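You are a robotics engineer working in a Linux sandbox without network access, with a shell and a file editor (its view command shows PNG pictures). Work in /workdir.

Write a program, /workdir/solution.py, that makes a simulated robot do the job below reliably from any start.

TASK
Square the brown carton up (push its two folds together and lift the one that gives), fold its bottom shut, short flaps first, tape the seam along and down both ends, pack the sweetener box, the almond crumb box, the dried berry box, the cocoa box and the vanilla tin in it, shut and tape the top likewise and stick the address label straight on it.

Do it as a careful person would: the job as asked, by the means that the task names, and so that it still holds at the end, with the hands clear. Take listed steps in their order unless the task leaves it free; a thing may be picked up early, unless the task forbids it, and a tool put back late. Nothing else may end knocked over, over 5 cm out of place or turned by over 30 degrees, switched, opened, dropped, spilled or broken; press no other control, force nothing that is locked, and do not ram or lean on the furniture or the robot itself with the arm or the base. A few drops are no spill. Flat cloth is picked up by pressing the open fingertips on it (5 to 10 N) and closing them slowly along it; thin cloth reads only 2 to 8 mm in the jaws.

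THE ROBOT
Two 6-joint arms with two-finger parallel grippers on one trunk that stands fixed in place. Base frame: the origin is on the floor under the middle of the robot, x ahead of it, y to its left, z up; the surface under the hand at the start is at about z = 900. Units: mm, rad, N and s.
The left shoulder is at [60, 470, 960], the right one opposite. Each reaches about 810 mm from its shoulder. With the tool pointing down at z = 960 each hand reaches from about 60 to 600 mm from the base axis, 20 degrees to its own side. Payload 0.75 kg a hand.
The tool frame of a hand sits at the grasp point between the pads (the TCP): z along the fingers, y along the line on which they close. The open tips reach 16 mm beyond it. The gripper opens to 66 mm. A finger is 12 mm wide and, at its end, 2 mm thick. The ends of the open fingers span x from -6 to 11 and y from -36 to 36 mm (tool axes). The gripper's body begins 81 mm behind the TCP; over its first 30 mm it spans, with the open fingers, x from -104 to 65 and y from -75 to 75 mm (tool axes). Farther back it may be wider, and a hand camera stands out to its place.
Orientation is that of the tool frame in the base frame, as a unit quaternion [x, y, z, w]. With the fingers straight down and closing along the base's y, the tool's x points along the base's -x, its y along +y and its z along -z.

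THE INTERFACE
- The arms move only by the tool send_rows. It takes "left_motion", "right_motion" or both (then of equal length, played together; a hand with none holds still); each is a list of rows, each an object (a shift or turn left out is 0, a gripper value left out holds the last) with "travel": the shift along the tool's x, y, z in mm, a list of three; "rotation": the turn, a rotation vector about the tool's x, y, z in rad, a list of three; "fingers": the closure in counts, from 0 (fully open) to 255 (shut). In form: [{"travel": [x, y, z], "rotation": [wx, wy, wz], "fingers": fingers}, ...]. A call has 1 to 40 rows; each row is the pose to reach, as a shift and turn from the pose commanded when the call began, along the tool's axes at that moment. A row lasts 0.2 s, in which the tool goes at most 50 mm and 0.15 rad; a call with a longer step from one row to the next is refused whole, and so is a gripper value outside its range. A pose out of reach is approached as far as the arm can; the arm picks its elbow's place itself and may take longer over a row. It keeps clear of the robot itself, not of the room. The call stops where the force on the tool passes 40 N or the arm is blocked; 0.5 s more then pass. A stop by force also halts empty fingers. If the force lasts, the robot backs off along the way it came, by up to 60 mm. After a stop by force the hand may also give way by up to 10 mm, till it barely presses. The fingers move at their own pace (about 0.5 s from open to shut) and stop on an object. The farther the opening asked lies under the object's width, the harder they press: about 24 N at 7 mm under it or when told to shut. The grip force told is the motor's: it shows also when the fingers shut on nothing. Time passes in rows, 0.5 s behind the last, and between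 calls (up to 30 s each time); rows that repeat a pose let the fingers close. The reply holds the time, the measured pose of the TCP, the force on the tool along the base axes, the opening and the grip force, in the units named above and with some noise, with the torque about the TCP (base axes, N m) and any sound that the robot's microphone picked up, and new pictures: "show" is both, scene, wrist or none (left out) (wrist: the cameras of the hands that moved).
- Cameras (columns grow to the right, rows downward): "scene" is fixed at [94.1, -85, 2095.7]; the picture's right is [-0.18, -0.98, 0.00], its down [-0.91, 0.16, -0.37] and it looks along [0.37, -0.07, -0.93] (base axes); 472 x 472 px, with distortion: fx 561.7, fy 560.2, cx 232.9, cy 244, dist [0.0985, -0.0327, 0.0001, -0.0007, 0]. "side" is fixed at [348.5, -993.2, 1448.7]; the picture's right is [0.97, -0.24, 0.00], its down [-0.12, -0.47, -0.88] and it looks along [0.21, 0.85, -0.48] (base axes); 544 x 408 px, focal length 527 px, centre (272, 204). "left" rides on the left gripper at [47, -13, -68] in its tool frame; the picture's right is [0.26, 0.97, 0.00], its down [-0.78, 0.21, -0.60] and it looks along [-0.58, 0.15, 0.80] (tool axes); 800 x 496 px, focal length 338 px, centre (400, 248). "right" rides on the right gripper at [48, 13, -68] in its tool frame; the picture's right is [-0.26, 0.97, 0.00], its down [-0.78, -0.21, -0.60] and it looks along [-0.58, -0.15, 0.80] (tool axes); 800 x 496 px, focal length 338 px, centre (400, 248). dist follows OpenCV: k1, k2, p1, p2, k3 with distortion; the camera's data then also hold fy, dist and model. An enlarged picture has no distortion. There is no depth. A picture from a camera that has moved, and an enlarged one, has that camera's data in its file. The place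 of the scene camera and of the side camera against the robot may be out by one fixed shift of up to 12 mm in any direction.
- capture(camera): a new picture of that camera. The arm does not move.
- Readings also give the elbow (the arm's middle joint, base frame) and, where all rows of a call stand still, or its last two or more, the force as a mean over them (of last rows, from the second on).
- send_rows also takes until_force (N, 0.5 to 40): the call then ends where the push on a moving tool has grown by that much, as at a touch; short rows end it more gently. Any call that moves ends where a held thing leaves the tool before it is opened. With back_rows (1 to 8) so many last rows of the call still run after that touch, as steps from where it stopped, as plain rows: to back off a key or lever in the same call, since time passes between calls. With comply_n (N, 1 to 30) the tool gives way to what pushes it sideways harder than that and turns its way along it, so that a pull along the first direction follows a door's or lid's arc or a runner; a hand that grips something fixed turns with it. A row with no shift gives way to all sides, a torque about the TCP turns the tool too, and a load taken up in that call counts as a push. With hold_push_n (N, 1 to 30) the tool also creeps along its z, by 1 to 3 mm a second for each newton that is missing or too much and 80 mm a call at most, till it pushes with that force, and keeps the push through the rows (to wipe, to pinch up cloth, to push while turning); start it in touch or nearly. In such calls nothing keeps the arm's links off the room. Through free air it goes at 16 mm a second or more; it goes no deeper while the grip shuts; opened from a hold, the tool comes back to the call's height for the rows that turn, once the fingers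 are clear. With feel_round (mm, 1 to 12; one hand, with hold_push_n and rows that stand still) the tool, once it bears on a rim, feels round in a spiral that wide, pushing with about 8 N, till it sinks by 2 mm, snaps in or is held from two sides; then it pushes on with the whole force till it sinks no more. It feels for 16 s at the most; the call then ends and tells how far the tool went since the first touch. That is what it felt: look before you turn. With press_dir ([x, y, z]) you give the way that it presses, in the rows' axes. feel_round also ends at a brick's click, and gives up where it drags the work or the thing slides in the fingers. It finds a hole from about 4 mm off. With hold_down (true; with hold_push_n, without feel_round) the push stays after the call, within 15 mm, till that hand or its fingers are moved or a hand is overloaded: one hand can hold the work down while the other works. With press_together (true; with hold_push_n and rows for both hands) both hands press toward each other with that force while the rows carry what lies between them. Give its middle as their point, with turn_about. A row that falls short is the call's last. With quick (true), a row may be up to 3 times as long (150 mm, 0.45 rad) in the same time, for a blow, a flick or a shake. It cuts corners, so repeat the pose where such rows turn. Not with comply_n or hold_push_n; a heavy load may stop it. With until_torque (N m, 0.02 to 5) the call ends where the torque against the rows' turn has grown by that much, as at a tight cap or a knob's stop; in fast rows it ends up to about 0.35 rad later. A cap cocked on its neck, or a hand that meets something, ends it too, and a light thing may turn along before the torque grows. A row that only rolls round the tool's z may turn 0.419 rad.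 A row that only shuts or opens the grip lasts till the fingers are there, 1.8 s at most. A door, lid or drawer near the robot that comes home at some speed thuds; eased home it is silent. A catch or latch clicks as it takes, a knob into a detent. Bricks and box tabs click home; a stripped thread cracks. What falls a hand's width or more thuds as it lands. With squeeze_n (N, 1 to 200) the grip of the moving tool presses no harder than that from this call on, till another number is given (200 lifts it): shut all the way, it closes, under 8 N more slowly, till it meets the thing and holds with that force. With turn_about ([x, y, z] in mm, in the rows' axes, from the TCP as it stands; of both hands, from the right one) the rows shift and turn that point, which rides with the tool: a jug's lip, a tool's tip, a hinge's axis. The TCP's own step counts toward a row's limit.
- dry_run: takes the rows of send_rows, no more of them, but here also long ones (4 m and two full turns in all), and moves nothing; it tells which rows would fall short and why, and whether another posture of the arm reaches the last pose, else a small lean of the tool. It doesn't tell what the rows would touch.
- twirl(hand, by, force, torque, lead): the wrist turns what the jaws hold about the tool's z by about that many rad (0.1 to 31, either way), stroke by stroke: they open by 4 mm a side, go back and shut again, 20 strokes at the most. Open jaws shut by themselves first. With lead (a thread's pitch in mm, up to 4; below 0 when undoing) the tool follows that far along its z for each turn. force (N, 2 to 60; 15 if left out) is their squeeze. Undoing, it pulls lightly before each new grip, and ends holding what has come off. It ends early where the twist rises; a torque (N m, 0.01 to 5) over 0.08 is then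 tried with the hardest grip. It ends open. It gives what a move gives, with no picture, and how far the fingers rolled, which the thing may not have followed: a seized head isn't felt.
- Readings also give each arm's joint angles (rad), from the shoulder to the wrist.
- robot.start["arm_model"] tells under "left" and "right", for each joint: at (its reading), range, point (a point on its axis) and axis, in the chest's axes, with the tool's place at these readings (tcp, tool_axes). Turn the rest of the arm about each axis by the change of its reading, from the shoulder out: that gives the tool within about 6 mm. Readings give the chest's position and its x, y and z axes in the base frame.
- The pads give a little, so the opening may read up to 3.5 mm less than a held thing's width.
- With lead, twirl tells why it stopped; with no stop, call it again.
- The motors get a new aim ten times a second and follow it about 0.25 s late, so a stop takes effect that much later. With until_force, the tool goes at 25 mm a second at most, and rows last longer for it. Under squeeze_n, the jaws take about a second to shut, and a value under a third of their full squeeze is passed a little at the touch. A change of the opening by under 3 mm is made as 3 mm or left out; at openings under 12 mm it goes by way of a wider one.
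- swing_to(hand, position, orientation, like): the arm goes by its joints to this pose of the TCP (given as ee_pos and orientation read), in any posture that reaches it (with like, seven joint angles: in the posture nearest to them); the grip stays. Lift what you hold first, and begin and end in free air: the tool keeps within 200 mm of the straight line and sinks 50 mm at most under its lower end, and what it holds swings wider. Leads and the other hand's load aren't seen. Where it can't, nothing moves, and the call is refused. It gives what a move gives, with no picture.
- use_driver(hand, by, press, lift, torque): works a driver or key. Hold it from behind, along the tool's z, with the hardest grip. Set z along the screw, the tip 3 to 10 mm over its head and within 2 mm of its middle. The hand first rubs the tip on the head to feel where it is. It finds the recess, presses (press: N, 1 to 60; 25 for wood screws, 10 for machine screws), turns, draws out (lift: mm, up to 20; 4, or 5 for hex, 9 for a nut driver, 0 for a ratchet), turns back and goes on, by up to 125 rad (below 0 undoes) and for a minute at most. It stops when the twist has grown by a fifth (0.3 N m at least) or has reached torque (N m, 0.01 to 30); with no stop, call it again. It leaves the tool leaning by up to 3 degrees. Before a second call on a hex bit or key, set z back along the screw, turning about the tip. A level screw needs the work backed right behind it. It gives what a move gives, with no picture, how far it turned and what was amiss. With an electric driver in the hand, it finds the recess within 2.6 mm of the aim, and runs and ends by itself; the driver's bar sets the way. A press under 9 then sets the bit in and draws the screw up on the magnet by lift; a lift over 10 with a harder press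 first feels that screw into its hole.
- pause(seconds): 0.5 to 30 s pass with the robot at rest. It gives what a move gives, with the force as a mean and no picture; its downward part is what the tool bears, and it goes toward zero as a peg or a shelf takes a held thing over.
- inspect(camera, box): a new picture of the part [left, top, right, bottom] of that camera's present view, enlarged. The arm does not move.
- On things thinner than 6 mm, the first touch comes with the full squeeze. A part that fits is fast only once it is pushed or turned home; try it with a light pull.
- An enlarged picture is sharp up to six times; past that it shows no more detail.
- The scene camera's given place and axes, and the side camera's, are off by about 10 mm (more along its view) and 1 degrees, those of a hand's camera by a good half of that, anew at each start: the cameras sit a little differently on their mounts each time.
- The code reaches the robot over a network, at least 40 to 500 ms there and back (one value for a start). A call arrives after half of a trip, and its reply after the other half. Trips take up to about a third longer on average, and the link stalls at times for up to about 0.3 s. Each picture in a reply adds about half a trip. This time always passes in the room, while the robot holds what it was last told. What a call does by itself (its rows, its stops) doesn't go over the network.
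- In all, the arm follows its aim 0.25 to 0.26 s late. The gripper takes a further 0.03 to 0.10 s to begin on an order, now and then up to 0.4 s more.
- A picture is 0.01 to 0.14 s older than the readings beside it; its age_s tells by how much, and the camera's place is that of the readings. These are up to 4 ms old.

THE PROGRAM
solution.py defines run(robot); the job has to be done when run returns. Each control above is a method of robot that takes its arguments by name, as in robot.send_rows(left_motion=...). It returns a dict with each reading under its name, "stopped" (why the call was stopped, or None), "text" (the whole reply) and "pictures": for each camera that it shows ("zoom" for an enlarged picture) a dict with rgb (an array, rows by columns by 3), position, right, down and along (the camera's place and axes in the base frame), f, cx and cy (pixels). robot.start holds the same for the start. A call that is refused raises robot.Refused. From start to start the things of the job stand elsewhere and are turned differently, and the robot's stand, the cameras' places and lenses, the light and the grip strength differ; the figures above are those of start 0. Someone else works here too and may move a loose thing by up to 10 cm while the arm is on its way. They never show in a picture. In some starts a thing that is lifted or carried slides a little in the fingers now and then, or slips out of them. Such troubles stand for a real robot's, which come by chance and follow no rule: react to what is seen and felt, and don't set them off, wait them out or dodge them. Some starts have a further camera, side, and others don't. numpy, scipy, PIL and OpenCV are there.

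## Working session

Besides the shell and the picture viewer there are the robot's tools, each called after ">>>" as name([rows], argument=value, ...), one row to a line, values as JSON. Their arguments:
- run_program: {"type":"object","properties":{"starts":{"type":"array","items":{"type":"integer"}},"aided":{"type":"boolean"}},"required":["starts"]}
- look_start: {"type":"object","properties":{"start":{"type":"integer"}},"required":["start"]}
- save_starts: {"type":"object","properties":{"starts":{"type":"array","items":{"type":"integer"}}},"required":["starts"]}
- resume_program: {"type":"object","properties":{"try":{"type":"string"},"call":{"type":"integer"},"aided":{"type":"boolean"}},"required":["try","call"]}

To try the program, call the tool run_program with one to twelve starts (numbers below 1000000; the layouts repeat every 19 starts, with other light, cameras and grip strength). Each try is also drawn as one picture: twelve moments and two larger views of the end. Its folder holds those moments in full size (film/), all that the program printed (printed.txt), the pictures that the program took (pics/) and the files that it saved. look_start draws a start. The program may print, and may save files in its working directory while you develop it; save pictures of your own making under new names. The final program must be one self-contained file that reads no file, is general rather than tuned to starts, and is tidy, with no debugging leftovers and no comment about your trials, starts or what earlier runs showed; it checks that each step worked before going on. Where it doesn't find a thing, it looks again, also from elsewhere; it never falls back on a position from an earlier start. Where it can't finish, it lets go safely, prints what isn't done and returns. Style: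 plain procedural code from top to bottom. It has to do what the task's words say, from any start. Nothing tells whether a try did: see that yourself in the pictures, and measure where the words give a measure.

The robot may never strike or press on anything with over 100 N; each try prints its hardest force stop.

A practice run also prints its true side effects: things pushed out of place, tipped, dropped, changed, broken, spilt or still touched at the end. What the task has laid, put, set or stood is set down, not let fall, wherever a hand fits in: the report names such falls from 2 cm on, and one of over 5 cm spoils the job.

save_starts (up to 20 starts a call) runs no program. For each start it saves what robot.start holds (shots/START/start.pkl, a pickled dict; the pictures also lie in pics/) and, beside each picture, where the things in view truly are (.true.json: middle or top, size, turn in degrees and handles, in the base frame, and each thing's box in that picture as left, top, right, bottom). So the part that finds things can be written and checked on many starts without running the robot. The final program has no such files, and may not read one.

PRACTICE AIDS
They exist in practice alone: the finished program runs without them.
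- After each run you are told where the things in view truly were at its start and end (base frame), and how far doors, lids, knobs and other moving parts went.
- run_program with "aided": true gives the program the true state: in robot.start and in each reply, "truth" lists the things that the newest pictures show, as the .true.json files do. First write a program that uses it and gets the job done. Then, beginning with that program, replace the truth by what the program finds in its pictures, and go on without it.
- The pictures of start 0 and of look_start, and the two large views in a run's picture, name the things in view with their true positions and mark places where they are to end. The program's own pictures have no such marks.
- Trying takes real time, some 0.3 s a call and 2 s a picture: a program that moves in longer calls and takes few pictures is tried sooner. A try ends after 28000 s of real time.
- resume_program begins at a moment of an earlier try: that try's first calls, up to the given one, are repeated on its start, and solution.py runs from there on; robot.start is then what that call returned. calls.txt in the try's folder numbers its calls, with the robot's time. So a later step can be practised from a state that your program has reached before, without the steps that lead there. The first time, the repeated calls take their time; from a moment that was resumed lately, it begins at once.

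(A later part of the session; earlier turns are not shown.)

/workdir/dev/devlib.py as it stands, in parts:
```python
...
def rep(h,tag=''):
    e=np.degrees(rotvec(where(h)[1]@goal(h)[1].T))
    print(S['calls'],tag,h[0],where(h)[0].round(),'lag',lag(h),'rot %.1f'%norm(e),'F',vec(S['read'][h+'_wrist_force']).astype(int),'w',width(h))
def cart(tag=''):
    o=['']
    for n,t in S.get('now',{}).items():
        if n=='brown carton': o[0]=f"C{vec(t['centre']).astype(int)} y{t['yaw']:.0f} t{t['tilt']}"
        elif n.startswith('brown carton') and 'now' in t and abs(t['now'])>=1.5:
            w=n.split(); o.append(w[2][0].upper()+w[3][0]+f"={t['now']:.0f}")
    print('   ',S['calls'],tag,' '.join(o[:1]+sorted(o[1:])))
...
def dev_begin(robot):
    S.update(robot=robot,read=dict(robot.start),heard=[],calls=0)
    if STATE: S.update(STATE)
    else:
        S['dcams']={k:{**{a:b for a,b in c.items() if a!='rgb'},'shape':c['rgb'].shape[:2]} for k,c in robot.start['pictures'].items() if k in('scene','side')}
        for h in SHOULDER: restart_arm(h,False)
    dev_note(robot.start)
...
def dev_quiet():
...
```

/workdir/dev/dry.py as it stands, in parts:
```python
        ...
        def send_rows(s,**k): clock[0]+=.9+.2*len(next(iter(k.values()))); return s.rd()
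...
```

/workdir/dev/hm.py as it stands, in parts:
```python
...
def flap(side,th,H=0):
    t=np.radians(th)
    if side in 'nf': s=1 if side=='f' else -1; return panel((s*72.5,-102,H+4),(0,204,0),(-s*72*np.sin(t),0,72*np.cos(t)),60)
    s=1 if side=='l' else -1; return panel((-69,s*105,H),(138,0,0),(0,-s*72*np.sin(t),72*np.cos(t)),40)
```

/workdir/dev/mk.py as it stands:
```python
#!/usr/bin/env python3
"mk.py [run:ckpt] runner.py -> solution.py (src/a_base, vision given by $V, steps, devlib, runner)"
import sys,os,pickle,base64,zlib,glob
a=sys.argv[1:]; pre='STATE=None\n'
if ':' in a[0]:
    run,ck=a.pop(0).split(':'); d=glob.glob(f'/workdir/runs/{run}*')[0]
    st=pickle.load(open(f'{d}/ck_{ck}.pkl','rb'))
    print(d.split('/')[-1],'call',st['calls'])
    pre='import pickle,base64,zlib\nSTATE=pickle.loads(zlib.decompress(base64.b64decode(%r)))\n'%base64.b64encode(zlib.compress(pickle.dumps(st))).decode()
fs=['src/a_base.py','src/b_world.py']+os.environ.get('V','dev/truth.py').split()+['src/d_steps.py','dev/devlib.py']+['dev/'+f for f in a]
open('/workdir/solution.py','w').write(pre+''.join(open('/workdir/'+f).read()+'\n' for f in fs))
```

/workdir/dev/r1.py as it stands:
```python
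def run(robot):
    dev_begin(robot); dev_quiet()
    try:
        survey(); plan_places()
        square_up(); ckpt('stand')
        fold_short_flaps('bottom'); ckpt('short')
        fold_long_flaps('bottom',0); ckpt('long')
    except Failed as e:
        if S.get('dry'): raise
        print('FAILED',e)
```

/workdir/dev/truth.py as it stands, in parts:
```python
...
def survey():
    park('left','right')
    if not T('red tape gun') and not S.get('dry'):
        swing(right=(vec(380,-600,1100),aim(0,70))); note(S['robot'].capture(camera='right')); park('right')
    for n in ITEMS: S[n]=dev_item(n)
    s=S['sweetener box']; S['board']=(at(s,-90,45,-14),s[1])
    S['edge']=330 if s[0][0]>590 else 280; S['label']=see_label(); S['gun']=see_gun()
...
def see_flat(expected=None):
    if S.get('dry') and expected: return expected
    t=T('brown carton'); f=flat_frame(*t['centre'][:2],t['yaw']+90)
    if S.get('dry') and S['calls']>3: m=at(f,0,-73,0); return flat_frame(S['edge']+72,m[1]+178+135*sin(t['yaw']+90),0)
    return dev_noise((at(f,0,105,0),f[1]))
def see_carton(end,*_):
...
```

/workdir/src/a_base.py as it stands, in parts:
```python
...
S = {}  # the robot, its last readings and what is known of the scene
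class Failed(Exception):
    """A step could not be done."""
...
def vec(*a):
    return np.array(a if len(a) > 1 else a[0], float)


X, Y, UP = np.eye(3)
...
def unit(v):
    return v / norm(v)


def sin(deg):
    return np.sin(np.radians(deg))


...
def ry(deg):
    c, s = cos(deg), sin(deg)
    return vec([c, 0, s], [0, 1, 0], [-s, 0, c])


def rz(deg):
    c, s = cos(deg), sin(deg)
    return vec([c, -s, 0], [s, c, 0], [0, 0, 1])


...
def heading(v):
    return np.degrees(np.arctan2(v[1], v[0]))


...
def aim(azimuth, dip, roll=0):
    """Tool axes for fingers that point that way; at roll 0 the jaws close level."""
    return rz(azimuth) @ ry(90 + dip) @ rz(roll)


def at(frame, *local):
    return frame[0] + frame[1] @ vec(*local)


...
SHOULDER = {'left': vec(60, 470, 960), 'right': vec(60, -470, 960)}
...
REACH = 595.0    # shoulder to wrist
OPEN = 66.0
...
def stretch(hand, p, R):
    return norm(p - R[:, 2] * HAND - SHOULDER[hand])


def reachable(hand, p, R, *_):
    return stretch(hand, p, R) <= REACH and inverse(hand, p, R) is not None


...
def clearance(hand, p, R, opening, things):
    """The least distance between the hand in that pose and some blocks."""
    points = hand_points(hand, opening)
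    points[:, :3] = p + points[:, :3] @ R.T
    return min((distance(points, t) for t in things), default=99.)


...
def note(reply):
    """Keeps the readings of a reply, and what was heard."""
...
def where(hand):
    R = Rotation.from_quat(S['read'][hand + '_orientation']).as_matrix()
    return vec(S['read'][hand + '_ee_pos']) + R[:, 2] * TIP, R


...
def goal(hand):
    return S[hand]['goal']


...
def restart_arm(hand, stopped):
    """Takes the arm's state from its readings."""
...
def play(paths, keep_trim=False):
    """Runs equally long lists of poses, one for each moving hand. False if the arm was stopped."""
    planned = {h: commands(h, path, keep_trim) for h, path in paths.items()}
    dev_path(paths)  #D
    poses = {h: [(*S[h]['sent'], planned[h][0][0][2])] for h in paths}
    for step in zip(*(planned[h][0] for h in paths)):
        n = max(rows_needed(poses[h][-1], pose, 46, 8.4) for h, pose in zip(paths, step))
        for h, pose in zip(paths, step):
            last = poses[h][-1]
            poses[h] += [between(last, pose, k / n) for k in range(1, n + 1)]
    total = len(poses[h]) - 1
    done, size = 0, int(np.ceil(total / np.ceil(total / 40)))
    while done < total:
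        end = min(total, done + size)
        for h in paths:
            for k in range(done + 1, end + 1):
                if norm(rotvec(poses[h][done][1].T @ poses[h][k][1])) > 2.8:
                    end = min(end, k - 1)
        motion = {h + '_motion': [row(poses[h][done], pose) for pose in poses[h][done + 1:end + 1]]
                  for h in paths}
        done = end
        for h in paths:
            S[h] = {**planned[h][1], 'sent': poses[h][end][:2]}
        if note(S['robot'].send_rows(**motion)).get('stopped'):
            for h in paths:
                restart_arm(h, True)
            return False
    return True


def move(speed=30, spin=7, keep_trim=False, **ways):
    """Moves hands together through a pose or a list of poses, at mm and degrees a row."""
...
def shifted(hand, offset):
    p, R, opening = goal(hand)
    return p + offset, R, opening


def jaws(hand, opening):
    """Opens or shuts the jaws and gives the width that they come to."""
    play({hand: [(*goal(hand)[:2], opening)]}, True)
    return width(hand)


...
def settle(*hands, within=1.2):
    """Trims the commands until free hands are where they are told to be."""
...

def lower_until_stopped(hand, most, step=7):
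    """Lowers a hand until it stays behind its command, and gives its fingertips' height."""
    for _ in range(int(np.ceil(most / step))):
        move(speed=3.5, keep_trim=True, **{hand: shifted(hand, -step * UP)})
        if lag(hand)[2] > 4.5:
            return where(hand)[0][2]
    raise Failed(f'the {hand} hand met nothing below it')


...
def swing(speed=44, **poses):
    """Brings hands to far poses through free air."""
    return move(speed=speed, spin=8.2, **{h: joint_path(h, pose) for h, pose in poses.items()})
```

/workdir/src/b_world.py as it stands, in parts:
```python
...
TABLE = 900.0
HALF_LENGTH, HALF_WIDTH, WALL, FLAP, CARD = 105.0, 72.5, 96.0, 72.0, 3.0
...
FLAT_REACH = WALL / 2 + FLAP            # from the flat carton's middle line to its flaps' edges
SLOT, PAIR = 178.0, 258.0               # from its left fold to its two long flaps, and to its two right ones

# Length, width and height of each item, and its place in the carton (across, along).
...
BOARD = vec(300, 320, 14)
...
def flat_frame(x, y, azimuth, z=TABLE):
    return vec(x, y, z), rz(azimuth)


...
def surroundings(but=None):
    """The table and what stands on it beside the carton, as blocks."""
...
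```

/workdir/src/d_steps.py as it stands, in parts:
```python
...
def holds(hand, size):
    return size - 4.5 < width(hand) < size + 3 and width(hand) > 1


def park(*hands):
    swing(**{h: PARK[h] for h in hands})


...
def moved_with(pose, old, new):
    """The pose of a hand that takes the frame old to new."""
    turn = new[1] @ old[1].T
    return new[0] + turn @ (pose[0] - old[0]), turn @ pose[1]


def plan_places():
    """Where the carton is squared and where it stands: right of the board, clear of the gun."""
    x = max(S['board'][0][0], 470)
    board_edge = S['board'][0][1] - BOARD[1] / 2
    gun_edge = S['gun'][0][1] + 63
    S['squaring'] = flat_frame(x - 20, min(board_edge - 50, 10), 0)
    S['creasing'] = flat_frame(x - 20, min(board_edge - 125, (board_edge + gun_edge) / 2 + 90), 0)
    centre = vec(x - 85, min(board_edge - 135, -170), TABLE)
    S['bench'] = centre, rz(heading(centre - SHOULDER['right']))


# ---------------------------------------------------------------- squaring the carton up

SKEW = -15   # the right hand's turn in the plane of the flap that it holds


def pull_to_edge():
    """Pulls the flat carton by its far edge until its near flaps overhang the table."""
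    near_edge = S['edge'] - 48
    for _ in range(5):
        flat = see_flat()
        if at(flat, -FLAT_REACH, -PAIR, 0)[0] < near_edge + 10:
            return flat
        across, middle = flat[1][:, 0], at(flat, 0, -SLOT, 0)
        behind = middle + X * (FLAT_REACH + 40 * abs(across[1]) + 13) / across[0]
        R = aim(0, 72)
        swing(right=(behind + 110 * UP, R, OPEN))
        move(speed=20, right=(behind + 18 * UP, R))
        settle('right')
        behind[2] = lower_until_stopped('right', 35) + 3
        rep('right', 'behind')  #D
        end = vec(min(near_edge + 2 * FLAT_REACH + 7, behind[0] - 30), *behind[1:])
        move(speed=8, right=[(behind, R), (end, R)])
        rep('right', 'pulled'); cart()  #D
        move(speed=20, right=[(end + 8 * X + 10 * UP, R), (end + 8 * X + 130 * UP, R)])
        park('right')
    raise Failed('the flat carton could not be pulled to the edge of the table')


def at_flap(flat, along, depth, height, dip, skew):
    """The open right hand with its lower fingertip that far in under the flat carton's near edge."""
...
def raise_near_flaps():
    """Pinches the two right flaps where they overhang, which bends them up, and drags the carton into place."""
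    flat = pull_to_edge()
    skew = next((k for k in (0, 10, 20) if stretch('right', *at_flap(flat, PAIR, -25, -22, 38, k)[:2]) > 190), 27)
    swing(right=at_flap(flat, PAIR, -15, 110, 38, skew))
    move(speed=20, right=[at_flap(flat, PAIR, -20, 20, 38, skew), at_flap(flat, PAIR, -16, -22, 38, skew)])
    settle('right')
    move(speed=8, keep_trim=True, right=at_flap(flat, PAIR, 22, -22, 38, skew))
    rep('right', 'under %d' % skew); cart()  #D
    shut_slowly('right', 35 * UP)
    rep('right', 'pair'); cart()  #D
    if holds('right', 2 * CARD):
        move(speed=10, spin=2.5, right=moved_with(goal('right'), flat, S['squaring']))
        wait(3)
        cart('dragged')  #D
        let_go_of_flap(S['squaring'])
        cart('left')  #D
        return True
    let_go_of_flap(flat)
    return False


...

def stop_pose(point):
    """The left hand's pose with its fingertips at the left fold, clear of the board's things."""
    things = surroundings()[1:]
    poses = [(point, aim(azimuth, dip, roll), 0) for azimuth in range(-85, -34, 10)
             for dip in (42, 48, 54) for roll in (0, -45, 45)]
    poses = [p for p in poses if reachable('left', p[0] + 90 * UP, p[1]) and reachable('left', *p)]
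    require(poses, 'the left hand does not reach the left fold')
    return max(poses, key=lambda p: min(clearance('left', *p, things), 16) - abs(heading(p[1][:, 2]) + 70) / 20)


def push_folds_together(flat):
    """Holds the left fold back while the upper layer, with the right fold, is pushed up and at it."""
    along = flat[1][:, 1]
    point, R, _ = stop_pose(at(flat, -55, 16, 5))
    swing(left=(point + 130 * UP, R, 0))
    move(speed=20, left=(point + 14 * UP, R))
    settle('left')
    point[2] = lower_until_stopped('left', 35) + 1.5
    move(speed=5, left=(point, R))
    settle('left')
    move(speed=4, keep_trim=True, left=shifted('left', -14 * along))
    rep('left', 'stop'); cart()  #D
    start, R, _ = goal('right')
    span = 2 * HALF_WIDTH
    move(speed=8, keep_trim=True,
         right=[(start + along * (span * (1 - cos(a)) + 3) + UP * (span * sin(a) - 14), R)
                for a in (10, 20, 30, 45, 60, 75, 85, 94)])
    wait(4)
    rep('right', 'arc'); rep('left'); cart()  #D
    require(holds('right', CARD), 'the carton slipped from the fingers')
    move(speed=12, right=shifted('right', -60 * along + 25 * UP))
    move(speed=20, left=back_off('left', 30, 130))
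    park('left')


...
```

```bash
cd /workdir && for s in 14 16 18; do echo == $s; cat runs/056_start$s/log.txt | cut -c1-130; done
```

```text
== 14
9 press l [ 456. -173.  916.] lag [ 7.4 -8.  40.3] rot 4.5 F [ 3 -4 15] w 66.0
     [474.0, -195.0, 902.0] -90.0 t 0 Lw 2.0 Bb 0.0 [[361.0, -374.0, 911.0]] Fb 0.0 Rb None
19 touch -1.8 r [ 355. -315.  926.] lag [ 1.2  3.  11. ] rot 1.8 F [-13  -5  21] w 64.6
     [474.0, -195.0, 902.0] -90.0 t 0 Lw 2.0 Bb 0.0 [[361.0, -374.0, 911.0]] Fb 0.0 Rb -0.0
20 slid r [ 381. -315.  927.] lag [-0.4  2.6  2.7] rot 0.8 F [-7 -2  3] w 65.8
     [481.0, -197.0, 902.0] -87.0 t 0 Lw 2.0 Bb 0.0 [[379.0, -383.0, 911.0]] Fb 0.0 Rb -0.1
21 d11 z3 r [ 382. -316.  930.] lag [-0.7  1.5  1.3] rot 0.5 F [ 0  1 -6] w 66.0
     [481.0, -197.0, 902.0] -86.0 t 0 Lw 2.0 Bb 0.0 [[379.0, -383.0, 911.0]] Fb 0.0 Rb -0.1
22 d14 z7 r [ 383. -317.  932.] lag [-2.3  1.4 -0.8] rot 0.4 F [-3  0 -7] w 66.0
     [481.0, -197.0, 902.0] -86.0 t 0 Lw 2.0 Bb -1.4 [[379.0, -383.0, 912.0]] Fb 0.0 Rb -0.1
23 d20 z8 r [ 390. -312.  932.] lag [-2.  -1.6 -2. ] rot 0.3 F [-5 -5  0] w 66.0
     [482.0, -197.0, 902.0] -86.0 t 0 Lw 2.0 Bb -3.3 [[380.0, -383.0, 915.0]] Fb 0.0 Rb -0.1
24 d27 z9 r [ 397. -303.  932.] lag [-1.5 -3.3 -3.5] rot 0.5 F [-7 -8 -1] w 66.0
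     [482.0, -197.0, 902.0] -86.0 t 0 Lw 2.0 Bb -5.4 [[382.0, -384.0, 917.0]] Fb 0.0 Rb -0.1
25 d34 z10 r [ 404. -293.  932.] lag [-1.6 -3.1 -4.2] rot 0.5 F [-5 -8 -2] w 66.0
     [483.0, -197.0, 902.0] -86.0 t 0 Lw 2.0 Bb -7.6 [[385.0, -385.0, 920.0]] Fb 0.0 Rb -0.1
26 pinch r [ 404. -292.  931.] lag [-1.8 -2.2 -5. ] rot 0.6 F [-4 -5 -1] w 2.5
     [489.0, -196.0, 902.0] -84.0 t 1 Lw 2.0 Bb -29.0 [[404.0, -385.0, 944.0]] Fb -0.1 Rb -0.1
== 16
10 press l [ 457. -169.  914.] lag [ 7.2 -4.2 44.5] rot 5.1 F [ 6 -9 13] w 65.9
     [475.0, -195.0, 902.0] -90.0 t 0 Lw 2.0 Bb 0.0 [[361.0, -374.0, 911.0]] Fb 0.0 Rb None
19 touch 1.0 r [ 355. -317.  929.] lag [0.5 0.9 6.8] rot 0.9 F [-8 -3 15] w 65.1
     [475.0, -195.0, 902.0] -90.0 t 0 Lw 2.0 Bb 0.0 [[361.0, -374.0, 911.0]] Fb 0.0 Rb -0.0
20 slid r [ 382. -317.  929.] lag [-0.3  0.6  2. ] rot 0.5 F [-8 -3  4] w 65.8
     [481.0, -196.0, 902.0] -87.0 t 0 Lw 2.0 Bb 0.0 [[377.0, -381.0, 911.0]] Fb 0.0 Rb -0.1
21 d11 z3 r [ 383. -318.  933.] lag [-0.8  0.4  1.2] rot 0.5 F [-1  1 -6] w 65.9
     [481.0, -196.0, 902.0] -87.0 t 0 Lw 2.0 Bb -0.1 [[377.0, -381.0, 911.0]] Fb 0.0 Rb -0.1
22 d13 z8 r [ 383. -318.  937.] lag [-2.3  0.4  0.3] rot 0.5 F [-3  1 -8] w 65.9
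     [481.0, -196.0, 902.0] -87.0 t 0 Lw 2.0 Bb -3.1 [[377.0, -381.0, 914.0]] Fb 0.0 Rb -0.1
23 d16 z16 r [ 386. -319.  943.] lag [-2.9 -0.9 -2.4] rot 0.5 F [-2  0 -8] w 65.9
     [482.0, -196.0, 902.0] -86.0 t 0 Lw 2.0 Bb -7.0 [[380.0, -382.0, 919.0]] Fb 0.0 Rb -0.1
24 d20 z26 r [ 391. -321.  950.] lag [-1.5 -2.6 -4.5] rot 0.9 F [ -1   0 -10] w 65.9
     [483.0, -197.0, 902.0] -86.0 t 0 Lw 2.0 Bb -12.4 [[385.0, -383.0, 926.0]] Fb 0.0 Rb -0.1
25 d26 z36 r [ 396. -322.  959.] lag [-2.8 -4.  -5.9] rot 1.1 F [ -1   0 -11] w 65.9
     [485.0, -197.0, 905.0] -85.0 t 2 Lw 2.0 Bb -14.6 [[391.0, -385.0, 935.0]] Fb -0.1 Rb -0.1
27 back r [ 373. -321.  942.] lag [ 0.7 -2.8  1.1] rot 0.4 F [1 0 4] w 65.9
     [484.0, -196.0, 902.0] -85.0 t 0 Lw 2.0 Bb 0.5 [[385.0, -383.0, 910.0]] Fb 0.0 Rb -0.1
== 18
9 touch 4.4 r [ 347. -318.  914.] lag [ 1.9  0.3 10.6] rot 1.6 F [-19  -7  25] w 25.8
     [474.0, -195.0, 902.0] -90.0 t 0 Lw 2.0 Bb 0.0 [[361.0, -374.0, 911.0]] Fb 0.0 Rb -0.0
10 slid r [ 373. -317.  913.] lag [0.3 1.2 1.8] rot 0.4 F [-6 -3  0] w 26.1
     [478.0, -195.0, 902.0] -89.0 t 0 Lw 2.0 Bb 0.0 [[368.0, -376.0, 911.0]] Fb 0.0 Rb -0.1
11 preload r [ 377. -315.  914.] lag [3.5 2.5 7. ] rot 1.1 F [-1  1  9] w 25.5
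     [480.0, -194.0, 902.0] -88.0 t 0 Lw 2.0 Bb 0.0 [[372.0, -377.0, 911.0]] Fb 0.0 Rb -0.1
12 shut r [ 376. -316.  911.] lag [2.6 2.  3.9] rot 0.8 F [0 1 1] w 9.6
     [483.0, -194.0, 905.0] -88.0 t 2 Lw 2.0 Bb -0.4 [[376.0, -378.0, 908.0]] Fb 0.0 Rb 0.3
13 up r [ 384. -317.  939.] lag [0.7 1.1 2.7] rot 0.4 F [-1  0 -5] w 6.7
     [494.0, -198.0, 918.0] -90.0 t 6 Lw 3.4 Bb -7.1 [[383.0, -378.0, 935.0]] Fb 0.0 Rb 0.3
     [495.0, -198.0, 919.0] -90.0 t 6 Lw 3.4 Bb -7.1 [[384.0, -378.0, 936.0]] Fb 0.0 Rb 0.3
```

```bash
cd /workdir && python3 - <<'E'
import re
s=open('src/a_base.py').read()
s=s.replace("""        if note(S['robot'].send_rows(**motion)).get('stopped'):
            for h in paths:
                restart_arm(h, True)
            return False
""","""        reply = note(S['robot'].send_rows(**motion))
        if reply.get('stopped') or 'out of reach' in reply['text']:
            for h in paths:
                restart_arm(h, reply.get('stopped'))
            return False
""")
s=s.replace("def lower_until_stopped(hand, most, step=7):","def lower_until_stopped(hand, most, step=5):")
s=s.replace("move(speed=3.5, keep_trim=True, **{hand: shifted(hand, -step * UP)})","move(speed=step, keep_trim=True, **{hand: shifted(hand, -step * UP)})")
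open('src/a_base.py','w').write(s)

s=open('src/b_world.py').read()
s=s.replace("""SLOT, PAIR = 178.0, 258.0               # from its left fold to its two long flaps, and to its two right ones
""","""FLAT_HALF = HALF_LENGTH + HALF_WIDTH    # from its folds to its middle
""")
open('src/b_world.py','w').write(s)

s=open('src/d_steps.py').read()
a=s.index("def plan_places():"); b=s.index("def stop_pose(point):")
new='''def plan_places():
    """Where the carton is squared and where it stands: right of the board, clear of the gun."""
    x = max(S['board'][0][0], 470)
    board_edge = S['board'][0][1] - BOARD[1] / 2
    gun_edge = S['gun'][0][1] + 63
    S['prying'] = flat_frame(max(470, S['edge'] + 165), min(board_edge - 28, -20), 0)
    S['squaring'] = flat_frame(x - 20, min(board_edge - 50, 10), 0)
    S['creasing'] = flat_frame(x - 20, min(board_edge - 125, (board_edge + gun_edge) / 2 + 90), 0)
    centre = vec(x - 85, min(board_edge - 135, -170), TABLE)
    S['bench'] = centre, rz(heading(centre - SHOULDER['right']))


# ---------------------------------------------------------------- squaring the carton up

LIP, SLOT = 228.0, 185.0   # from the left fold: where the upper flap overhangs the lower, and where it is held
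SKEW = -15                 # the right hand's turn in the plane of the flap that it holds


def at_flap(flat, along, depth, height, skew):
    """The open right hand with its lower fingertip that far in from the flat carton's near edge."""
    R = flat[1] @ aim(0, 32, -90) @ ry(skew)
    return at(flat, depth - FLAT_REACH, -along, height) - R[:, 1] * OPEN / 2, R, OPEN


def plan_prying(flat):
    """The left hand's pose on the flat carton and the right hand's skew, if both hands get there."""
    things = surroundings()[1:]
    presses = [(at(flat, across, -along, 9), aim(azimuth, 44), OPEN) for along in (75, 60)
               for across in (-25, -50) for azimuth in (-62, -72, -52, -82)]
    presses = [p for p in presses if stretch('left', p[0] + 20 * UP, p[1]) < REACH - 3
               and clearance('left', *p, things) > 9]
    skews = [k for k in (-8, 0, 10, 20) for p, R, _ in [at_flap(flat, LIP, -18, 0, k)]
             if stretch('right', p, R) > 195 and reachable('right', p + 90 * UP, R)
             and reachable('right', *at_flap(flat, SLOT, 34, 10, SKEW))]
    if presses and skews and at(flat, -18 - FLAT_REACH, -LIP, 0)[0] > S['edge'] + 8:
        return presses[0], skews[0]


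def shoves(flat):
    """Pushes on the flat carton's edges: the fingertips' way, and where the carton then lies."""
    middle = at(flat, 0, -FLAT_HALF, 0)
    for side, depth, half in ((0, FLAT_REACH, FLAT_HALF), (90, FLAT_HALF, FLAT_REACH), (180, FLAT_REACH, FLAT_HALF)):
        for offset, slant in itertools.product(np.linspace(20 - half, half - 20, 15), (-14, 0, 14)):
            arm, force = flat[1] @ rz(side) @ vec(-depth - 7, offset, 0), flat[1] @ rz(side + slant)[:, 0]
            rate = np.degrees(np.cross(arm, force)[2]) / 115**2
            way = [middle + arm - 16 * force]
            for travel in range(8, 130, 8):
                centre, turn = middle + rz(rate * travel / 2) @ force * travel, rz(rate * travel)
                way = way + [centre + turn @ arm]
                yield way, (centre + turn @ flat[1][:, 1] * FLAT_HALF, turn @ flat[1])


def shove_flat(flat):
    """Pushes the flat carton toward the place where both hands reach it."""
    def cost(shove):
        new, board_edge = shove[1], S['board'][0][1] - BOARD[1] / 2
        gap = board_edge - new[0][1] - FLAT_REACH * abs(new[1][1, 0])
        off = (new[0] - S['prying'][0])[:2] / (22, 14)
        return off @ off + (heading(new[1][:, 0]) / 9)**2 + max(0, 12 - gap)

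    for way, new in sorted(shoves(flat), key=cost):
        R = aim(heading(way[0] - SHOULDER['right']), 80)
        if all(reachable('right', p + 20 * UP, R) and clearance('right', p, R, 0, surroundings()[1:]) > 10
               for p in way[::3] + way[-1:]):
            break
    print('shove', way[0], way[-1], new[0], heading(new[1][:, 0]))  #D
    swing(right=(way[0] + 110 * UP, R, 0))
    move(speed=25, right=(way[0] + 18 * UP, R))
    settle('right')
    height = lower_until_stopped('right', 35) + 3 - TABLE if way[0][0] > S['edge'] + 10 else 7
    move(speed=9, right=[(p + height * UP, R) for p in way])
    move(speed=25, right=[(way[-1] + 8 * unit(way[-2] - way[-1]) + up * UP, R) for up in (14, 130)])
    park('right')
    return new


def pinch_upper_layer():
    """Holds the flat carton down, slides a finger between its layers and takes the upper long flap."""
    expected = None
    for _ in range(8):
        flat = see_flat(expected)
        plan = plan_prying(flat)
        if plan is None:
            expected = shove_flat(flat)
            continue
        (point, R, _), skew = plan
        swing(left=(point + 120 * UP, R, OPEN), right=at_flap(flat, LIP, -18, 110, skew))
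        move(speed=22, left=(point + 14 * UP, R), right=at_flap(flat, LIP, -18, 18, skew))
        settle('left', 'right')
        move(speed=8, keep_trim=True, left=(point - 36 * UP, R))
        lower_until_stopped('right', 38)
        tip, R = where('right')
        table = (tip + R[:, 1] * OPEN / 2)[2] - TABLE
        rep('left', 'press'); rep('right', 'table %.1f' % table); cart()  #D
        move(speed=4, keep_trim=True, right=[
            at_flap(flat, along, depth, table + height, turn) for along, depth, height, turn in (
                (LIP, -18, -2, skew), (LIP, 10, -2, skew), (LIP, 11, 3, skew), (LIP, 14, 7, skew),
                (LIP - 8, 21, 8, skew), (SLOT, 34, 10, SKEW))])
        rep('right', 'in'); cart()  #D
        shut_slowly('right')
        rep('right', 'pinch'); cart()  #D
        held = holds('right', CARD)
        if not held:
            jaws('right', OPEN)
            move(speed=10, right=[at_flap(flat, LIP, -30, table + 8, skew), at_flap(flat, LIP, -30, 110, skew)])
        move(speed=20, left=[(where('left')[0] + up * UP, goal('left')[1]) for up in (5, 120)])
        if held:
            return see_flat(flat)
        park('left', 'right')
    raise Failed('the upper layer of the flat carton could not be pinched')


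def shut_slowly(hand):
    p, R, opening = goal(hand)
    play({hand: [(p, R, opening * t) for t in np.linspace(1, 0, 8)[1:]]}, True)


'''
s=s[:a]+new+s[b:]
s=s.replace('''    along = flat[1][:, 1]
    point, R, _ = stop_pose(at(flat, -55, 16, 5))
    swing(left=(point + 130 * UP, R, 0))
''','''    move(speed=10, spin=2.5, right=moved_with(goal('right'), flat, S['squaring']))
    cart('placed')  #D
    along = S['squaring'][1][:, 1]
    point, R, _ = stop_pose(at(S['squaring'], -55, 16, 5))
    swing(left=(point + 110 * UP, R, 0))
''')
open('src/d_steps.py','w').write(s)
s=open('dev/truth.py').read()
s=s.replace("""    if S.get('dry') and S['calls']>3: m=at(f,0,-73,0); return flat_frame(S['edge']+72,m[1]+178+135*sin(t['yaw']+90),0)
""","")
open('dev/truth.py','w').write(s)
E
sed -i "s/        square_up(); ckpt('stand')/        f=pinch_upper_layer(); S['flat']=f; ckpt('pinch'); push_folds_together(f); ckpt('open'); crease_corners(); ckpt('crease'); stand_bottom_up(); bring_to_bench('bottom'); ckpt('stand')/" dev/r1.py
dev/mk.py r1.py && time python3 dev/dry.py 2>&1 | tail -40; python3 dev/dry.py -v | grep shove
```

```text
0 49 calls 126s FAIL Failed('the upper layer of the flat carton could not be pinched')
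     pinch_upper_layer: raise Failed('the upper layer of the flat carton could not be pinched') shove_flat/rtable=3
1 48 calls 117s FAIL Failed('the upper layer of the flat carton could not be pinched')
     pinch_upper_layer: raise Failed('the upper layer of the flat carton could not be pinched') shove_flat/rtable=3
2 48 calls 121s FAIL Failed('the upper layer of the flat carton could not be pinched')
     pinch_upper_layer: raise Failed('the upper layer of the flat carton could not be pinched') shove_flat/rtable=3 shove_flat/rsheet=9
3 90 calls 284s ok shove_flat/rlean=9 shove_flat/rtable=3 pinch_upper_la/ltable=-31 pinch_upper_la/lboard=-1 pinch_upper_la/rtable=-1 push_folds_tog/ltable=2 crease_short_f/rlean=12
4 89 calls 282s ok shove_flat/rtable=3 pinch_upper_la/ltable=-31 pinch_upper_la/lboard=6 pinch_upper_la/rtable=-1 push_folds_tog/ltable=2 crease_short_f/rlean=12
5 48 calls 128s FAIL Failed('the upper layer of the flat carton could not be pinched')
     pinch_upper_layer: raise Failed('the upper layer of the flat carton could not be pinched') shove_flat/rtable=3
6 77 calls 245s ok pinch_upper_la/ltable=-31 pinch_upper_la/rtable=-1 push_folds_tog/ltable=1
7 49 calls 117s FAIL Failed('the upper layer of the flat carton could not be pinched')
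     pinch_upper_layer: raise Failed('the upper layer of the flat carton could not be pinched') shove_flat/rtable=3
8 49 calls 118s FAIL Failed('the upper layer of the flat carton could not be pinched')
     pinch_upper_layer: raise Failed('the upper layer of the flat carton could not be pinched') shove_flat/rtable=3 shove_flat/rsheet=-5
9 49 calls 116s FAIL Failed('the upper layer of the flat carton could not be pinched')
     pinch_upper_layer: raise Failed('the upper layer of the flat carton could not be pinched') shove_flat/rtable=3
10 72 calls 232s ok pinch_upper_la/ltable=-31 pinch_upper_la/rtable=-1 push_folds_tog/ltable=2
11 48 calls 136s FAIL Failed('the upper layer of the flat carton could not be pinched')
     pinch_upper_layer: raise Failed('the upper layer of the flat carton could not be pinched') shove_flat/rtable=3 shove_flat/rsheet=4
12 17 calls 50s FAIL Failed('the right hand cannot reach [ 502. -242.  940.]')
     pinch_upper_layer: move(speed=4, keep_trim=True, right=[
     REACH right [ 502.2 -242.2  940. ] [ 76.4  38.4 -51.8] 326 from [ 0.5  0.1  2.2 -3.   0.2  1.6] to [ 0.5  0.1  2.2 -3.1  0.2  1.6] shove_flat/rtable=3 shove_flat/rsheet=8 pinch_upper_la/ltable=-31 pinch_upper_la/lalmond=5 pinch_upper_la/rtable=1
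14 72 calls 232s ok pinch_upper_la/ltable=-31 pinch_upper_la/rtable=-1 push_folds_tog/ltable=2
15 48 calls 125s FAIL Failed('the upper layer of the flat carton could not be pinched')
     pinch_upper_layer: raise Failed('the upper layer of the flat carton could not be pinched') shove_flat/rtable=3
shove [ 392.3 -397.2  900. ] [ 489.2 -379.5  900. ] [ 533.5 -107.1  900. ] 18.176575431778794
shove [ 627.8 -473.5  900. ] [ 583.4 -441.3  900. ] [544.6 -80.2 900. ] 10.653062098349572
shove [ 548.  -463.7  900. ] [ 524.9 -438.9  900. ] [553.6 -71.  900. ] 6.703957888042187
shove [ 429.7 -237.7  900. ] [ 453.5 -241.5  900. ] [560.6 -72.1 900. ] 7.012161158209668
shove [ 440.3 -261.8  900. ] [ 464.5 -267.   900. ] [565.3 -73.4 900. ] 8.077029305438412
shove [ 445.4 -243.1  900. ] [ 469.3 -246.2  900. ] [572.3 -74.4 900. ] 8.38523257560589
shove [ 453.3 -244.7  900. ] [ 477.2 -247.7  900. ] [579.3 -75.3 900. ] 8.69343584577337
shove [ 461.3 -246.2  900. ] [ 485.2 -249.1  900. ] [586.3 -76.2 900. ] 9.00163911594085
     pinch_upper_layer: raise Failed('the upper layer of the flat carton could not be pinched') shove_flat/rtable=3
shove [ 255.4 -418.5  900. ] [ 361.8 -470.   900. ] [ 474.1 -129.8  900. ] 2.489367037183877
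shove [ 628.3 -394.7  900. ] [ 591.  -396.5  900. ] [ 470.7 -125.9  900. ] -1.4342156848487415
shove [ 321.5 -393.7  900. ] [ 347.9 -392.7  900. ] [ 472.4 -124.   900. ] 0.5275756761675678
shove [ 617.2 -371.6  900. ] [ 592.5 -368.6  900. ] [ 468.4 -122.1  900. ] -0.6775508077874788
shove [ 322.8 -342.9  900. ] [ 348.  -346.5  900. ] [ 471.6 -122.1  900. ] 0.8821074625119271
shove [ 618.  -342.4  900. ] [ 592.8 -346.1  900. ] [ 468.4 -122.1  900. ] -0.6775508077874788
shove [ 322.8 -342.9  900. ] [ 348.  -346.5  900. ] [ 471.6 -122.1  900. ] 0.8821074625119266
shove [ 618.  -342.4  900. ] [ 592.8 -346.1  900. ] [ 468.4 -122.1  900. ] -0.6775508077874787
     pinch_upper_layer: raise Failed('the upper layer of the flat carton could not be pinched') shove_flat/rtable=3
shove [ 644.9 -406.7  900. ] [ 537.2 -406.7  900. ] [ 448.8 -145.3  900. ] -8.720827763367076
shove [ 270.2 -369.7  900. ] [ 359. -379.  900.] [ 482. -132.  900.] 0.9201841082732899
shove [ 628.5 -378.6  900. ] [ 585.4 -376.7  900. ] [ 470. -126.  900.] -2.695195343591848
shove [ 313.9 -412.9  900. ] [ 342.5 -414.1  900. ] [ 469.4 -124.1  900. ] 0.023260894485723514
shove [ 327. -373.  900.] [ 351.7 -369.8  900. ] [ 473.4 -122.1  900. ] 1.2283873784407686
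shove [ 621.2 -341.5  900. ] [ 596.  -345.4  900. ] [ 470.3 -122.1  900. ] -0.3312708918586365
shove [ 326.6 -317.4  900. ] [ 350.6 -327.3  900. ] [ 472.4 -124.   900. ] 1.4902621324313694
shove [ 621.1 -342.7  900. ] [ 596.  -346.7  900. ] [ 469.2 -124.1  900. ] -0.0693961378680358
     pinch_upper_layer: raise Failed('the upper layer of the flat carton could not be pinched') shove_flat/rtable=3 shove_flat/rsheet=9
shove [ 665.7 -477.9  900. ] [ 658.5 -423.2  900. ] [ 472.6 -101.   900. ] 16.67259457825262
shove [ 529.9 -478.   900. ] [ 476.5 -439.   900. ] [493.8 -73.  900. ] 6.26654837982811
3 90 calls 284s ok shove_flat/rlean=9 shove_flat/rtable=3 pinch_upper_la/ltable=-31 pinch_upper_la/lboard=-1 pinch_upper_la/rtable=-1 push_folds_tog/ltable=2 crease_short_f/rlean=12
shove [ 615.8 -356.2  900. ] [ 547.9 -312.8  900. ] [470. -89. 900.] -13.203936762476776
shove [ 269.2 -320.7  900. ] [ 369.7 -347.7  900. ] [485.  -74.9 900. ] 2.490394125653694
4 89 calls 282s ok shove_flat/rtable=3 pinch_upper_la/ltable=-31 pinch_upper_la/lboard=6 pinch_upper_la/rtable=-1 push_folds_tog/ltable=2 crease_short_f/rlean=12
shove [ 629.1 -437.9  900. ] [ 484.8 -428.6  900. ] [ 428.1 -158.5  900. ] -15.541333699187263
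shove [ 224.1 -360.1  900. ] [ 366.3 -386.5  900. ] [ 487.6 -138.6  900. ] 1.3304370761833721
shove [ 571.6 -514.3  900. ] [ 568.3 -481.1  900. ] [ 477.8 -123.4  900. ] 3.0406715388862278
shove [ 632.4 -338.   900. ] [ 598.2 -346.3  900. ] [ 471.5 -123.6  900. ] -0.07864500171258244
shove [ 614.2 -346.3  900. ] [ 588.9 -349.6  900. ] [ 468.3 -123.6  900. ] -1.6383032720119879
shove [ 319.  -341.9  900. ] [ 344.2 -345.9  900. ] [ 471.5 -123.6  900. ] -0.0786450017125826
shove [ 614.2 -346.3  900. ] [ 588.9 -349.6  900. ] [ 468.3 -123.6  900. ] -1.638303272011988
shove [ 319.  -341.9  900. ] [ 344.2 -345.9  900. ] [ 471.5 -123.6  900. ] -0.07864500171258301
     pinch_upper_layer: raise Failed('the upper layer of the flat carton could not be pinched') shove_flat/rtable=3
shove [ 267.5 -107.8  900. ] [ 357.5 -143.2  900. ] [488.8   8.2 900. ] -1.5875302221418082
shove [ 317.4 -420.5  900. ] [ 393.5 -315.6  900. ] [ 490.8 -140.4  900. ] 10.293573808993315
shove [ 576.1 -508.6  900. ] [ 556.5 -480.9  900. ] [ 491.  -124.6  900. ] 8.16043111836912
shove [ 477.7 -507.9  900. ] [ 455.8 -482.1  900. ] [ 500.4 -115.8  900. ] 4.211326908061734
shove [ 369.4 -277.   900. ] [ 393.  -281.7  900. ] [ 507.3 -117.2  900. ] 4.519530178229214
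shove [ 378.9 -301.5  900. ] [ 402.8 -307.8  900. ] [ 512.  -118.7  900. ] 5.584398325457958
shove [ 384.8 -283.   900. ] [ 408.5 -287.2  900. ] [ 518.9 -120.   900. ] 5.892601595625439
shove [ 395.  -307.3  900. ] [ 419. -313.  900.] [ 523.6 -121.4  900. ] 6.957469742854182
shove [ 400.4 -288.7  900. ] [ 424.2 -292.3  900. ] [ 530.6 -122.5  900. ] 7.265673013021663
     pinch_upper_layer: raise Failed('the upper layer of the flat carton could not be pinched') shove_flat/rtable=3
shove [ 557.6 -533.6  900. ] [ 538.5 -497.4  900. ] [ 481.1 -138.8  900. ] 4.5719894727447405
shove [ 641.4 -349.2  900. ] [ 598.2 -361.9  900. ] [ 471.6 -139.2  900. ] -0.10698533815347487
shove [ 613.7 -388.3  900. ] [ 589. -385.  900.] [ 467.6 -137.2  900. ] -1.3121118221085206
shove [ 319.6 -356.3  900. ] [ 344.8 -360.2  900. ] [ 470.8 -137.2  900. ] 0.24754644819088456
shove [ 614.8 -359.1  900. ] [ 589.5 -362.5  900. ] [ 467.6 -137.2  900. ] -1.3121118221085204
shove [ 319.6 -356.3  900. ] [ 344.8 -360.2  900. ] [ 470.8 -137.2  900. ] 0.24754644819088456
shove [ 614.8 -359.1  900. ] [ 589.5 -362.5  900. ] [ 467.6 -137.2  900. ] -1.3121118221085204
shove [ 319.6 -356.3  900. ] [ 344.8 -360.2  900. ] [ 470.8 -137.2  900. ] 0.24754644819088403
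     pinch_upper_layer: raise Failed('the upper layer of the flat carton could not be pinched') shove_flat/rtable=3 shove_flat/rsheet=-5
shove [ 334.1 -400.3  900. ] [ 404.3 -335.3  900. ] [ 496.  -137.2  900. ] 10.746623751124691
shove [ 612.3 -499.4  900. ] [ 601.9 -477.8  900. ] [ 493.  -129.9  900. ] 10.640896694144356
shove [ 482.2 -516.1  900. ] [ 457.4 -489.7  900. ] [ 503.5 -120.5  900. ] 6.211370339671091
shove [ 378.2 -286.2  900. ] [ 401.9 -290.1  900. ] [ 510.5 -121.7  900. ] 6.519573609838572
shove [ 388.6 -310.4  900. ] [ 412.7 -315.8  900. ] [ 515.1 -123.1  900. ] 7.5844417570673155
shove [ 393.8 -291.7  900. ] [ 417.6 -295.   900. ] [ 522.1 -124.1  900. ] 7.8926450272347966
shove [ 404.8 -315.6  900. ] [ 429.  -320.4  900. ] [ 526.8 -125.3  900. ] 8.95751317446354
shove [ 409.6 -296.8  900. ] [ 433.5 -299.6  900. ] [ 533.9 -126.1  900. ] 9.265716444631018
     pinch_upper_layer: raise Failed('the upper layer of the flat carton could not be pinched') shove_flat/rtable=3
shove [ 274.5 -367.2  900. ] [ 437.6 -363.4  900. ] [498.7 -94.3 900. ] 14.61246081946412
shove [ 423.5 -371.1  900. ] [ 526.1 -337.9  900. ] [529.6 -62.  900. ] 26.663725659014574
shove [ 651.4 -423.2  900. ] [ 624.4 -406.5  900. ] [534.3 -51.2 900. ] 23.19504359287307
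shove [ 409.7 -122.2  900. ] [ 440.9 -105.7  900. ] [554.5 -45.5 900. ] 18.96325760067297
shove [ 613.3 -424.5  900. ] [ 586.9 -403.2  900. ] [562.1 -35.1 900. ] 15.014153390365584
shove [ 446.1 -152.8  900. ] [ 472.  -147.5  900. ] [576.  -33.6 900. ] 13.052362029349274
shove [ 567.6 -423.1  900. ] [ 539.9 -396.   900. ] [587.6 -23.5 900. ] 8.142413530710124
shove [ 467.9 -193.3  900. ] [ 491.8 -196.4  900. ] [594.6 -24.5 900. ] 8.450616800877604
     pinch_upper_layer: raise Failed('the upper layer of the flat carton could not be pinched') shove_flat/rtable=3 shove_flat/rsheet=4
shove [ 348.6 -379.2  900. ] [ 482.6 -319.6  900. ] [523.6 -66.7 900. ] 20.505822786483915
shove [ 646.1 -424.   900. ] [ 595.2 -388.7  900. ] [531.5 -32.  900. ] 12.39616025190848
     REACH right [ 502.2 -242.2  940. ] [ 76.4  38.4 -51.8] 326 from [ 0.5  0.1  2.2 -3.   0.2  1.6] to [ 0.5  0.1  2.2 -3.1  0.2  1.6] shove_flat/rtable=3 shove_flat/rsheet=8 pinch_upper_la/ltable=-31 pinch_upper_la/lalmond=5 pinch_upper_la/rtable=1
shove [ 618.6 -436.4  900. ] [ 492.7 -428.1  900. ] [ 429.4 -159.5  900. ] -14.131080731277162
shove [ 230.4 -366.   900. ] [ 373.2 -388.9  900. ] [ 488.4 -138.1  900. ] 2.740690044093479
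shove [ 642.6 -379.9  900. ] [ 581.  -380.2  900. ] [ 468.3 -128.4  900. ] -3.284942375681753
shove [ 310.4 -391.1  900. ] [ 347.7 -393.5  900. ] [ 471.7 -124.6  900. ] 0.638640346350866
shove [ 617.  -371.8  900. ] [ 592.3 -368.9  900. ] [ 467.7 -122.6  900. ] -0.5664861376041802
shove [ 322.5 -343.7  900. ] [ 347.7 -347.3  900. ] [ 470.9 -122.6  900. ] 0.993172132695225
shove [ 617.7 -342.6  900. ] [ 592.5 -346.4  900. ] [ 467.7 -122.6  900. ] -0.5664861376041809
shove [ 322.5 -343.7  900. ] [ 347.7 -347.3  900. ] [ 470.9 -122.6  900. ] 0.9931721326952242
     pinch_upper_layer: raise Failed('the upper layer of the flat carton could not be pinched') shove_flat/rtable=3
real	0m14.785s
user	0m14.390s
sys	0m0.476s
```

```bash
cd /workdir && cat > dev/x1.py <<'E'
def run(robot):
    dev_begin(robot); dev_quiet()
    try:
        survey(); plan_places()
        flat=see_flat(); p=at(flat,0,-177,11); R=aim(0,90)
        swing(right=(p+110*UP,R,OPEN)); move(speed=22,right=(p+14*UP,R)); settle('right')
        lower_until_stopped('right',35); rep('right','touch'); cart()
        for d in (vec(0,40,0),vec(-30,0,0)):
            move(speed=6,keep_trim=True,right=shifted('right',d)); rep('right','drag'); cart()
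        move(speed=6,keep_trim=True,right=shifted('right',-8*UP)); rep('right','harder'); cart()
        for d in (vec(0,30,0),vec(30,0,0)):
            move(speed=12,keep_trim=True,right=shifted('right',d)); rep('right','drag'); cart()
        p,R,w=goal('right'); move(spin=3,keep_trim=True,right=(p,rz(-20)@R)); rep('right','turn'); cart()
        move(speed=6,keep_trim=True,right=shifted('right',vec(0,-40,0))); rep('right','drag'); cart()
    except Failed as e:
        if S.get('dry'): raise
        print('FAILED',e)
E
dev/mk.py x1.py && python3 dev/dry.py 15 2>&1 | tail -8
```

```text
15 11 calls 23s ok run/rtable=3
```

>>> run_program(starts=[15], aided=true)

```text
start 15: the program ran to its end; ended at 24 s after 15 calls; force stops 0; side effects: parcel left is still touched; picture: runs/057_start15/film.png
truly, at the start (base frame, mm): brown carton middle [474.0, -295.0, 902.0], turned -90.0 degrees; sweetener box middle [560.0, 20.0, 932.0], turned -90.0 degrees; brown carton inside top [432.0, -295.0, 976.0], turned -90.0 degrees; almond crumb box middle [560.0, -60.0, 932.0], turned -90.0 degrees; dried berry box middle [385.0, 75.0, 931.0], turned -90.0 degrees; cocoa box middle [385.0, 165.0, 931.0], turned -90.0 degrees; vanilla tin middle [400.0, -20.0, 934.0], turned -90.0 degrees; address label middle [521.0, 150.0, 989.0], turned -90.0 degrees; brown carton left bottom flap middle [393.0, -262.0, 908.0], turned to 0.0 degrees (shut 90.0, open 0.0); beater middle [656.0, 659.0, 1045.0], turned 1.0 degrees; brown carton front bottom flap middle [389.0, -295.0, 902.0], turned to 0.0 degrees (shut 90.0, open 0.0); brown carton left wall middle [474.0, -262.0, 908.0], turned to 2.0 degrees (shut 90.0, open 0.0); brown carton back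 bottom flap middle [389.0, -440.0, 911.0], turned to 0.0 degrees (shut 90.0, open 0.0); brown carton right bottom flap middle [393.0, -473.0, 904.0], turned to -0.0 degrees (shut 90.0, open 0.0); brown carton left top flap middle [556.0, -262.0, 908.0], turned to 0.0 degrees (shut 90.0, open 0.0); steel mixing bowl middle [723.0, 554.0, 973.0], turned -90.0 degrees
truly, at the end (base frame, mm): sweetener box middle [560.0, 20.0, 932.0], turned -90.0 degrees; brown carton inside top [448.0, -246.0, 976.0], turned -93.0 degrees; almond crumb box middle [560.0, -60.0, 932.0], turned -90.0 degrees; dried berry box middle [385.0, 75.0, 931.0], turned -90.0 degrees; cocoa box middle [385.0, 165.0, 931.0], turned -90.0 degrees; vanilla tin middle [400.0, -20.0, 934.0], turned -90.0 degrees; address label middle [521.0, 150.0, 989.0], turned -90.0 degrees; brown carton back wall middle [483.0, -393.0, 911.0], turned to 178.0 degrees (shut 90.0, open 0.0); brown carton left wall middle [492.0, -216.0, 908.0], turned to 2.0 degrees (shut 90.0, open 0.0); brown carton back bottom flap middle [398.0, -388.0, 911.0], turned to 0.0 degrees (shut 90.0, open 0.0); brown carton front bottom flap middle [405.0, -244.0, 902.0], turned to 0.1 degrees (shut 90.0, open 0.0); brown carton right wall middle [481.0, -426.0, 904.0], turned to 2.0 degrees (shut 90.0, open 0.0); brown carton back top flap middle [568.0, -397.0, 911.0], turned to 0.0 degrees (shut 90.0, open 0.0); brown carton front top flap middle [575.0, -253.0, 902.0], turned to 0.0 degrees (shut 90.0, open 0.0); brown carton left bottom flap middle [411.0, -211.0, 908.0], turned to 0.0 degrees (shut 90.0, open 0.0); brown carton right bottom flap middle [400.0, -421.0, 904.0], turned to -0.0 degrees (shut 90.0, open 0.0)
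truly, parts that move: brown carton left bottom flap turns from 90 (shut) to 0 (open) degrees: 0 at the start, 0 to 0 on the way, 0 at the end; brown carton front bottom flap turns from 90 (shut) to 0 (open) degrees: 0 at the start, 0 to 0.1 on the way, 0.1 at the end; brown carton left wall turns from 90 (shut) to 0 (open) degrees: 2 at the start, 2 to 2 on the way, 2 at the end; brown carton back bottom flap turns from 90 (shut) to 0 (open) degrees: 0 at the start, 0 to 0 on the way, 0 at the end; brown carton right bottom flap turns from 90 (shut) to 0 (open) degrees: -0 at the start, -0 to -0 on the way, -0 at the end; brown carton left top flap turns from 90 (shut) to 0 (open) degrees: 0 at the start, 0 to 0 on the way, 0 at the end; brown carton right wall turns from 90 (shut) to 0 (open) degrees: 2 at the start, 2 to 2 on the way, 2 at the end; brown carton back wall turns from 90 (shut) to 0 (open) degrees: 178 at the start, 178 to 178 on the way, 178 at the end
```

```bash
cd /workdir && cat runs/057_start15/log.txt | cut -c1-130
```

```text
8 touch r [ 476. -364.  914.] lag [0.8 1.5 8.8] rot 0.5 F [ 0  0 17] w 65.6
    8  C[ 475 -295  902] y-90 t0 Bw=178 Lw=2 Rw=2
9 drag r [ 482. -335.  914.] lag [ 6.3 -9.9  9.4] rot 1.6 F [-7 -6 10] w 65.3
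    9  C[ 482 -267  902] y-91 t0 Bw=178 Lw=2 Rw=2
10 drag r [ 454. -326.  914.] lag [ 8.2 -0.8  9.4] rot 2.4 F [10  2  9] w 65.9
    10  C[ 453 -257  902] y-89 t0 Bw=178 Lw=2 Rw=2
11 harder r [ 454. -326.  914.] lag [ 8.5 -0.4 17. ] rot 2.8 F [ 2 -1 24] w 65.3
    11  C[ 453 -257  902] y-89 t0 Bw=178 Lw=2 Rw=2
12 drag r [ 458. -306.  914.] lag [ 12.1 -11.   17.3] rot 3.1 F [-6 -9 18] w 65.0
    12  C[ 458 -238  902] y-90 t0 Bw=178 Lw=2 Rw=2
13 drag r [ 477. -294.  914.] lag [ 1.5  1.8 17. ] rot 1.6 F [-14  -5  17] w 65.4
    13  C[ 476 -225  902] y-90 t0 Bw=178 Lw=2 Rw=2
14 turn r [ 479. -291.  914.] lag [ 3.3  3.9 16.5] rot 2.2 F [-12  -4  16] w 65.6
    14  C[ 491 -221  902] y-94 t0 Bw=178 Lw=2 Rw=2
15 drag r [ 479. -319.  913.] lag [ 3.4 16.7 16.3] rot 2.9 F [ 6  8 13] w 65.9
    15  C[ 490 -248  902] y-93 t0 Bw=178 Lw=2 Rw=2
```

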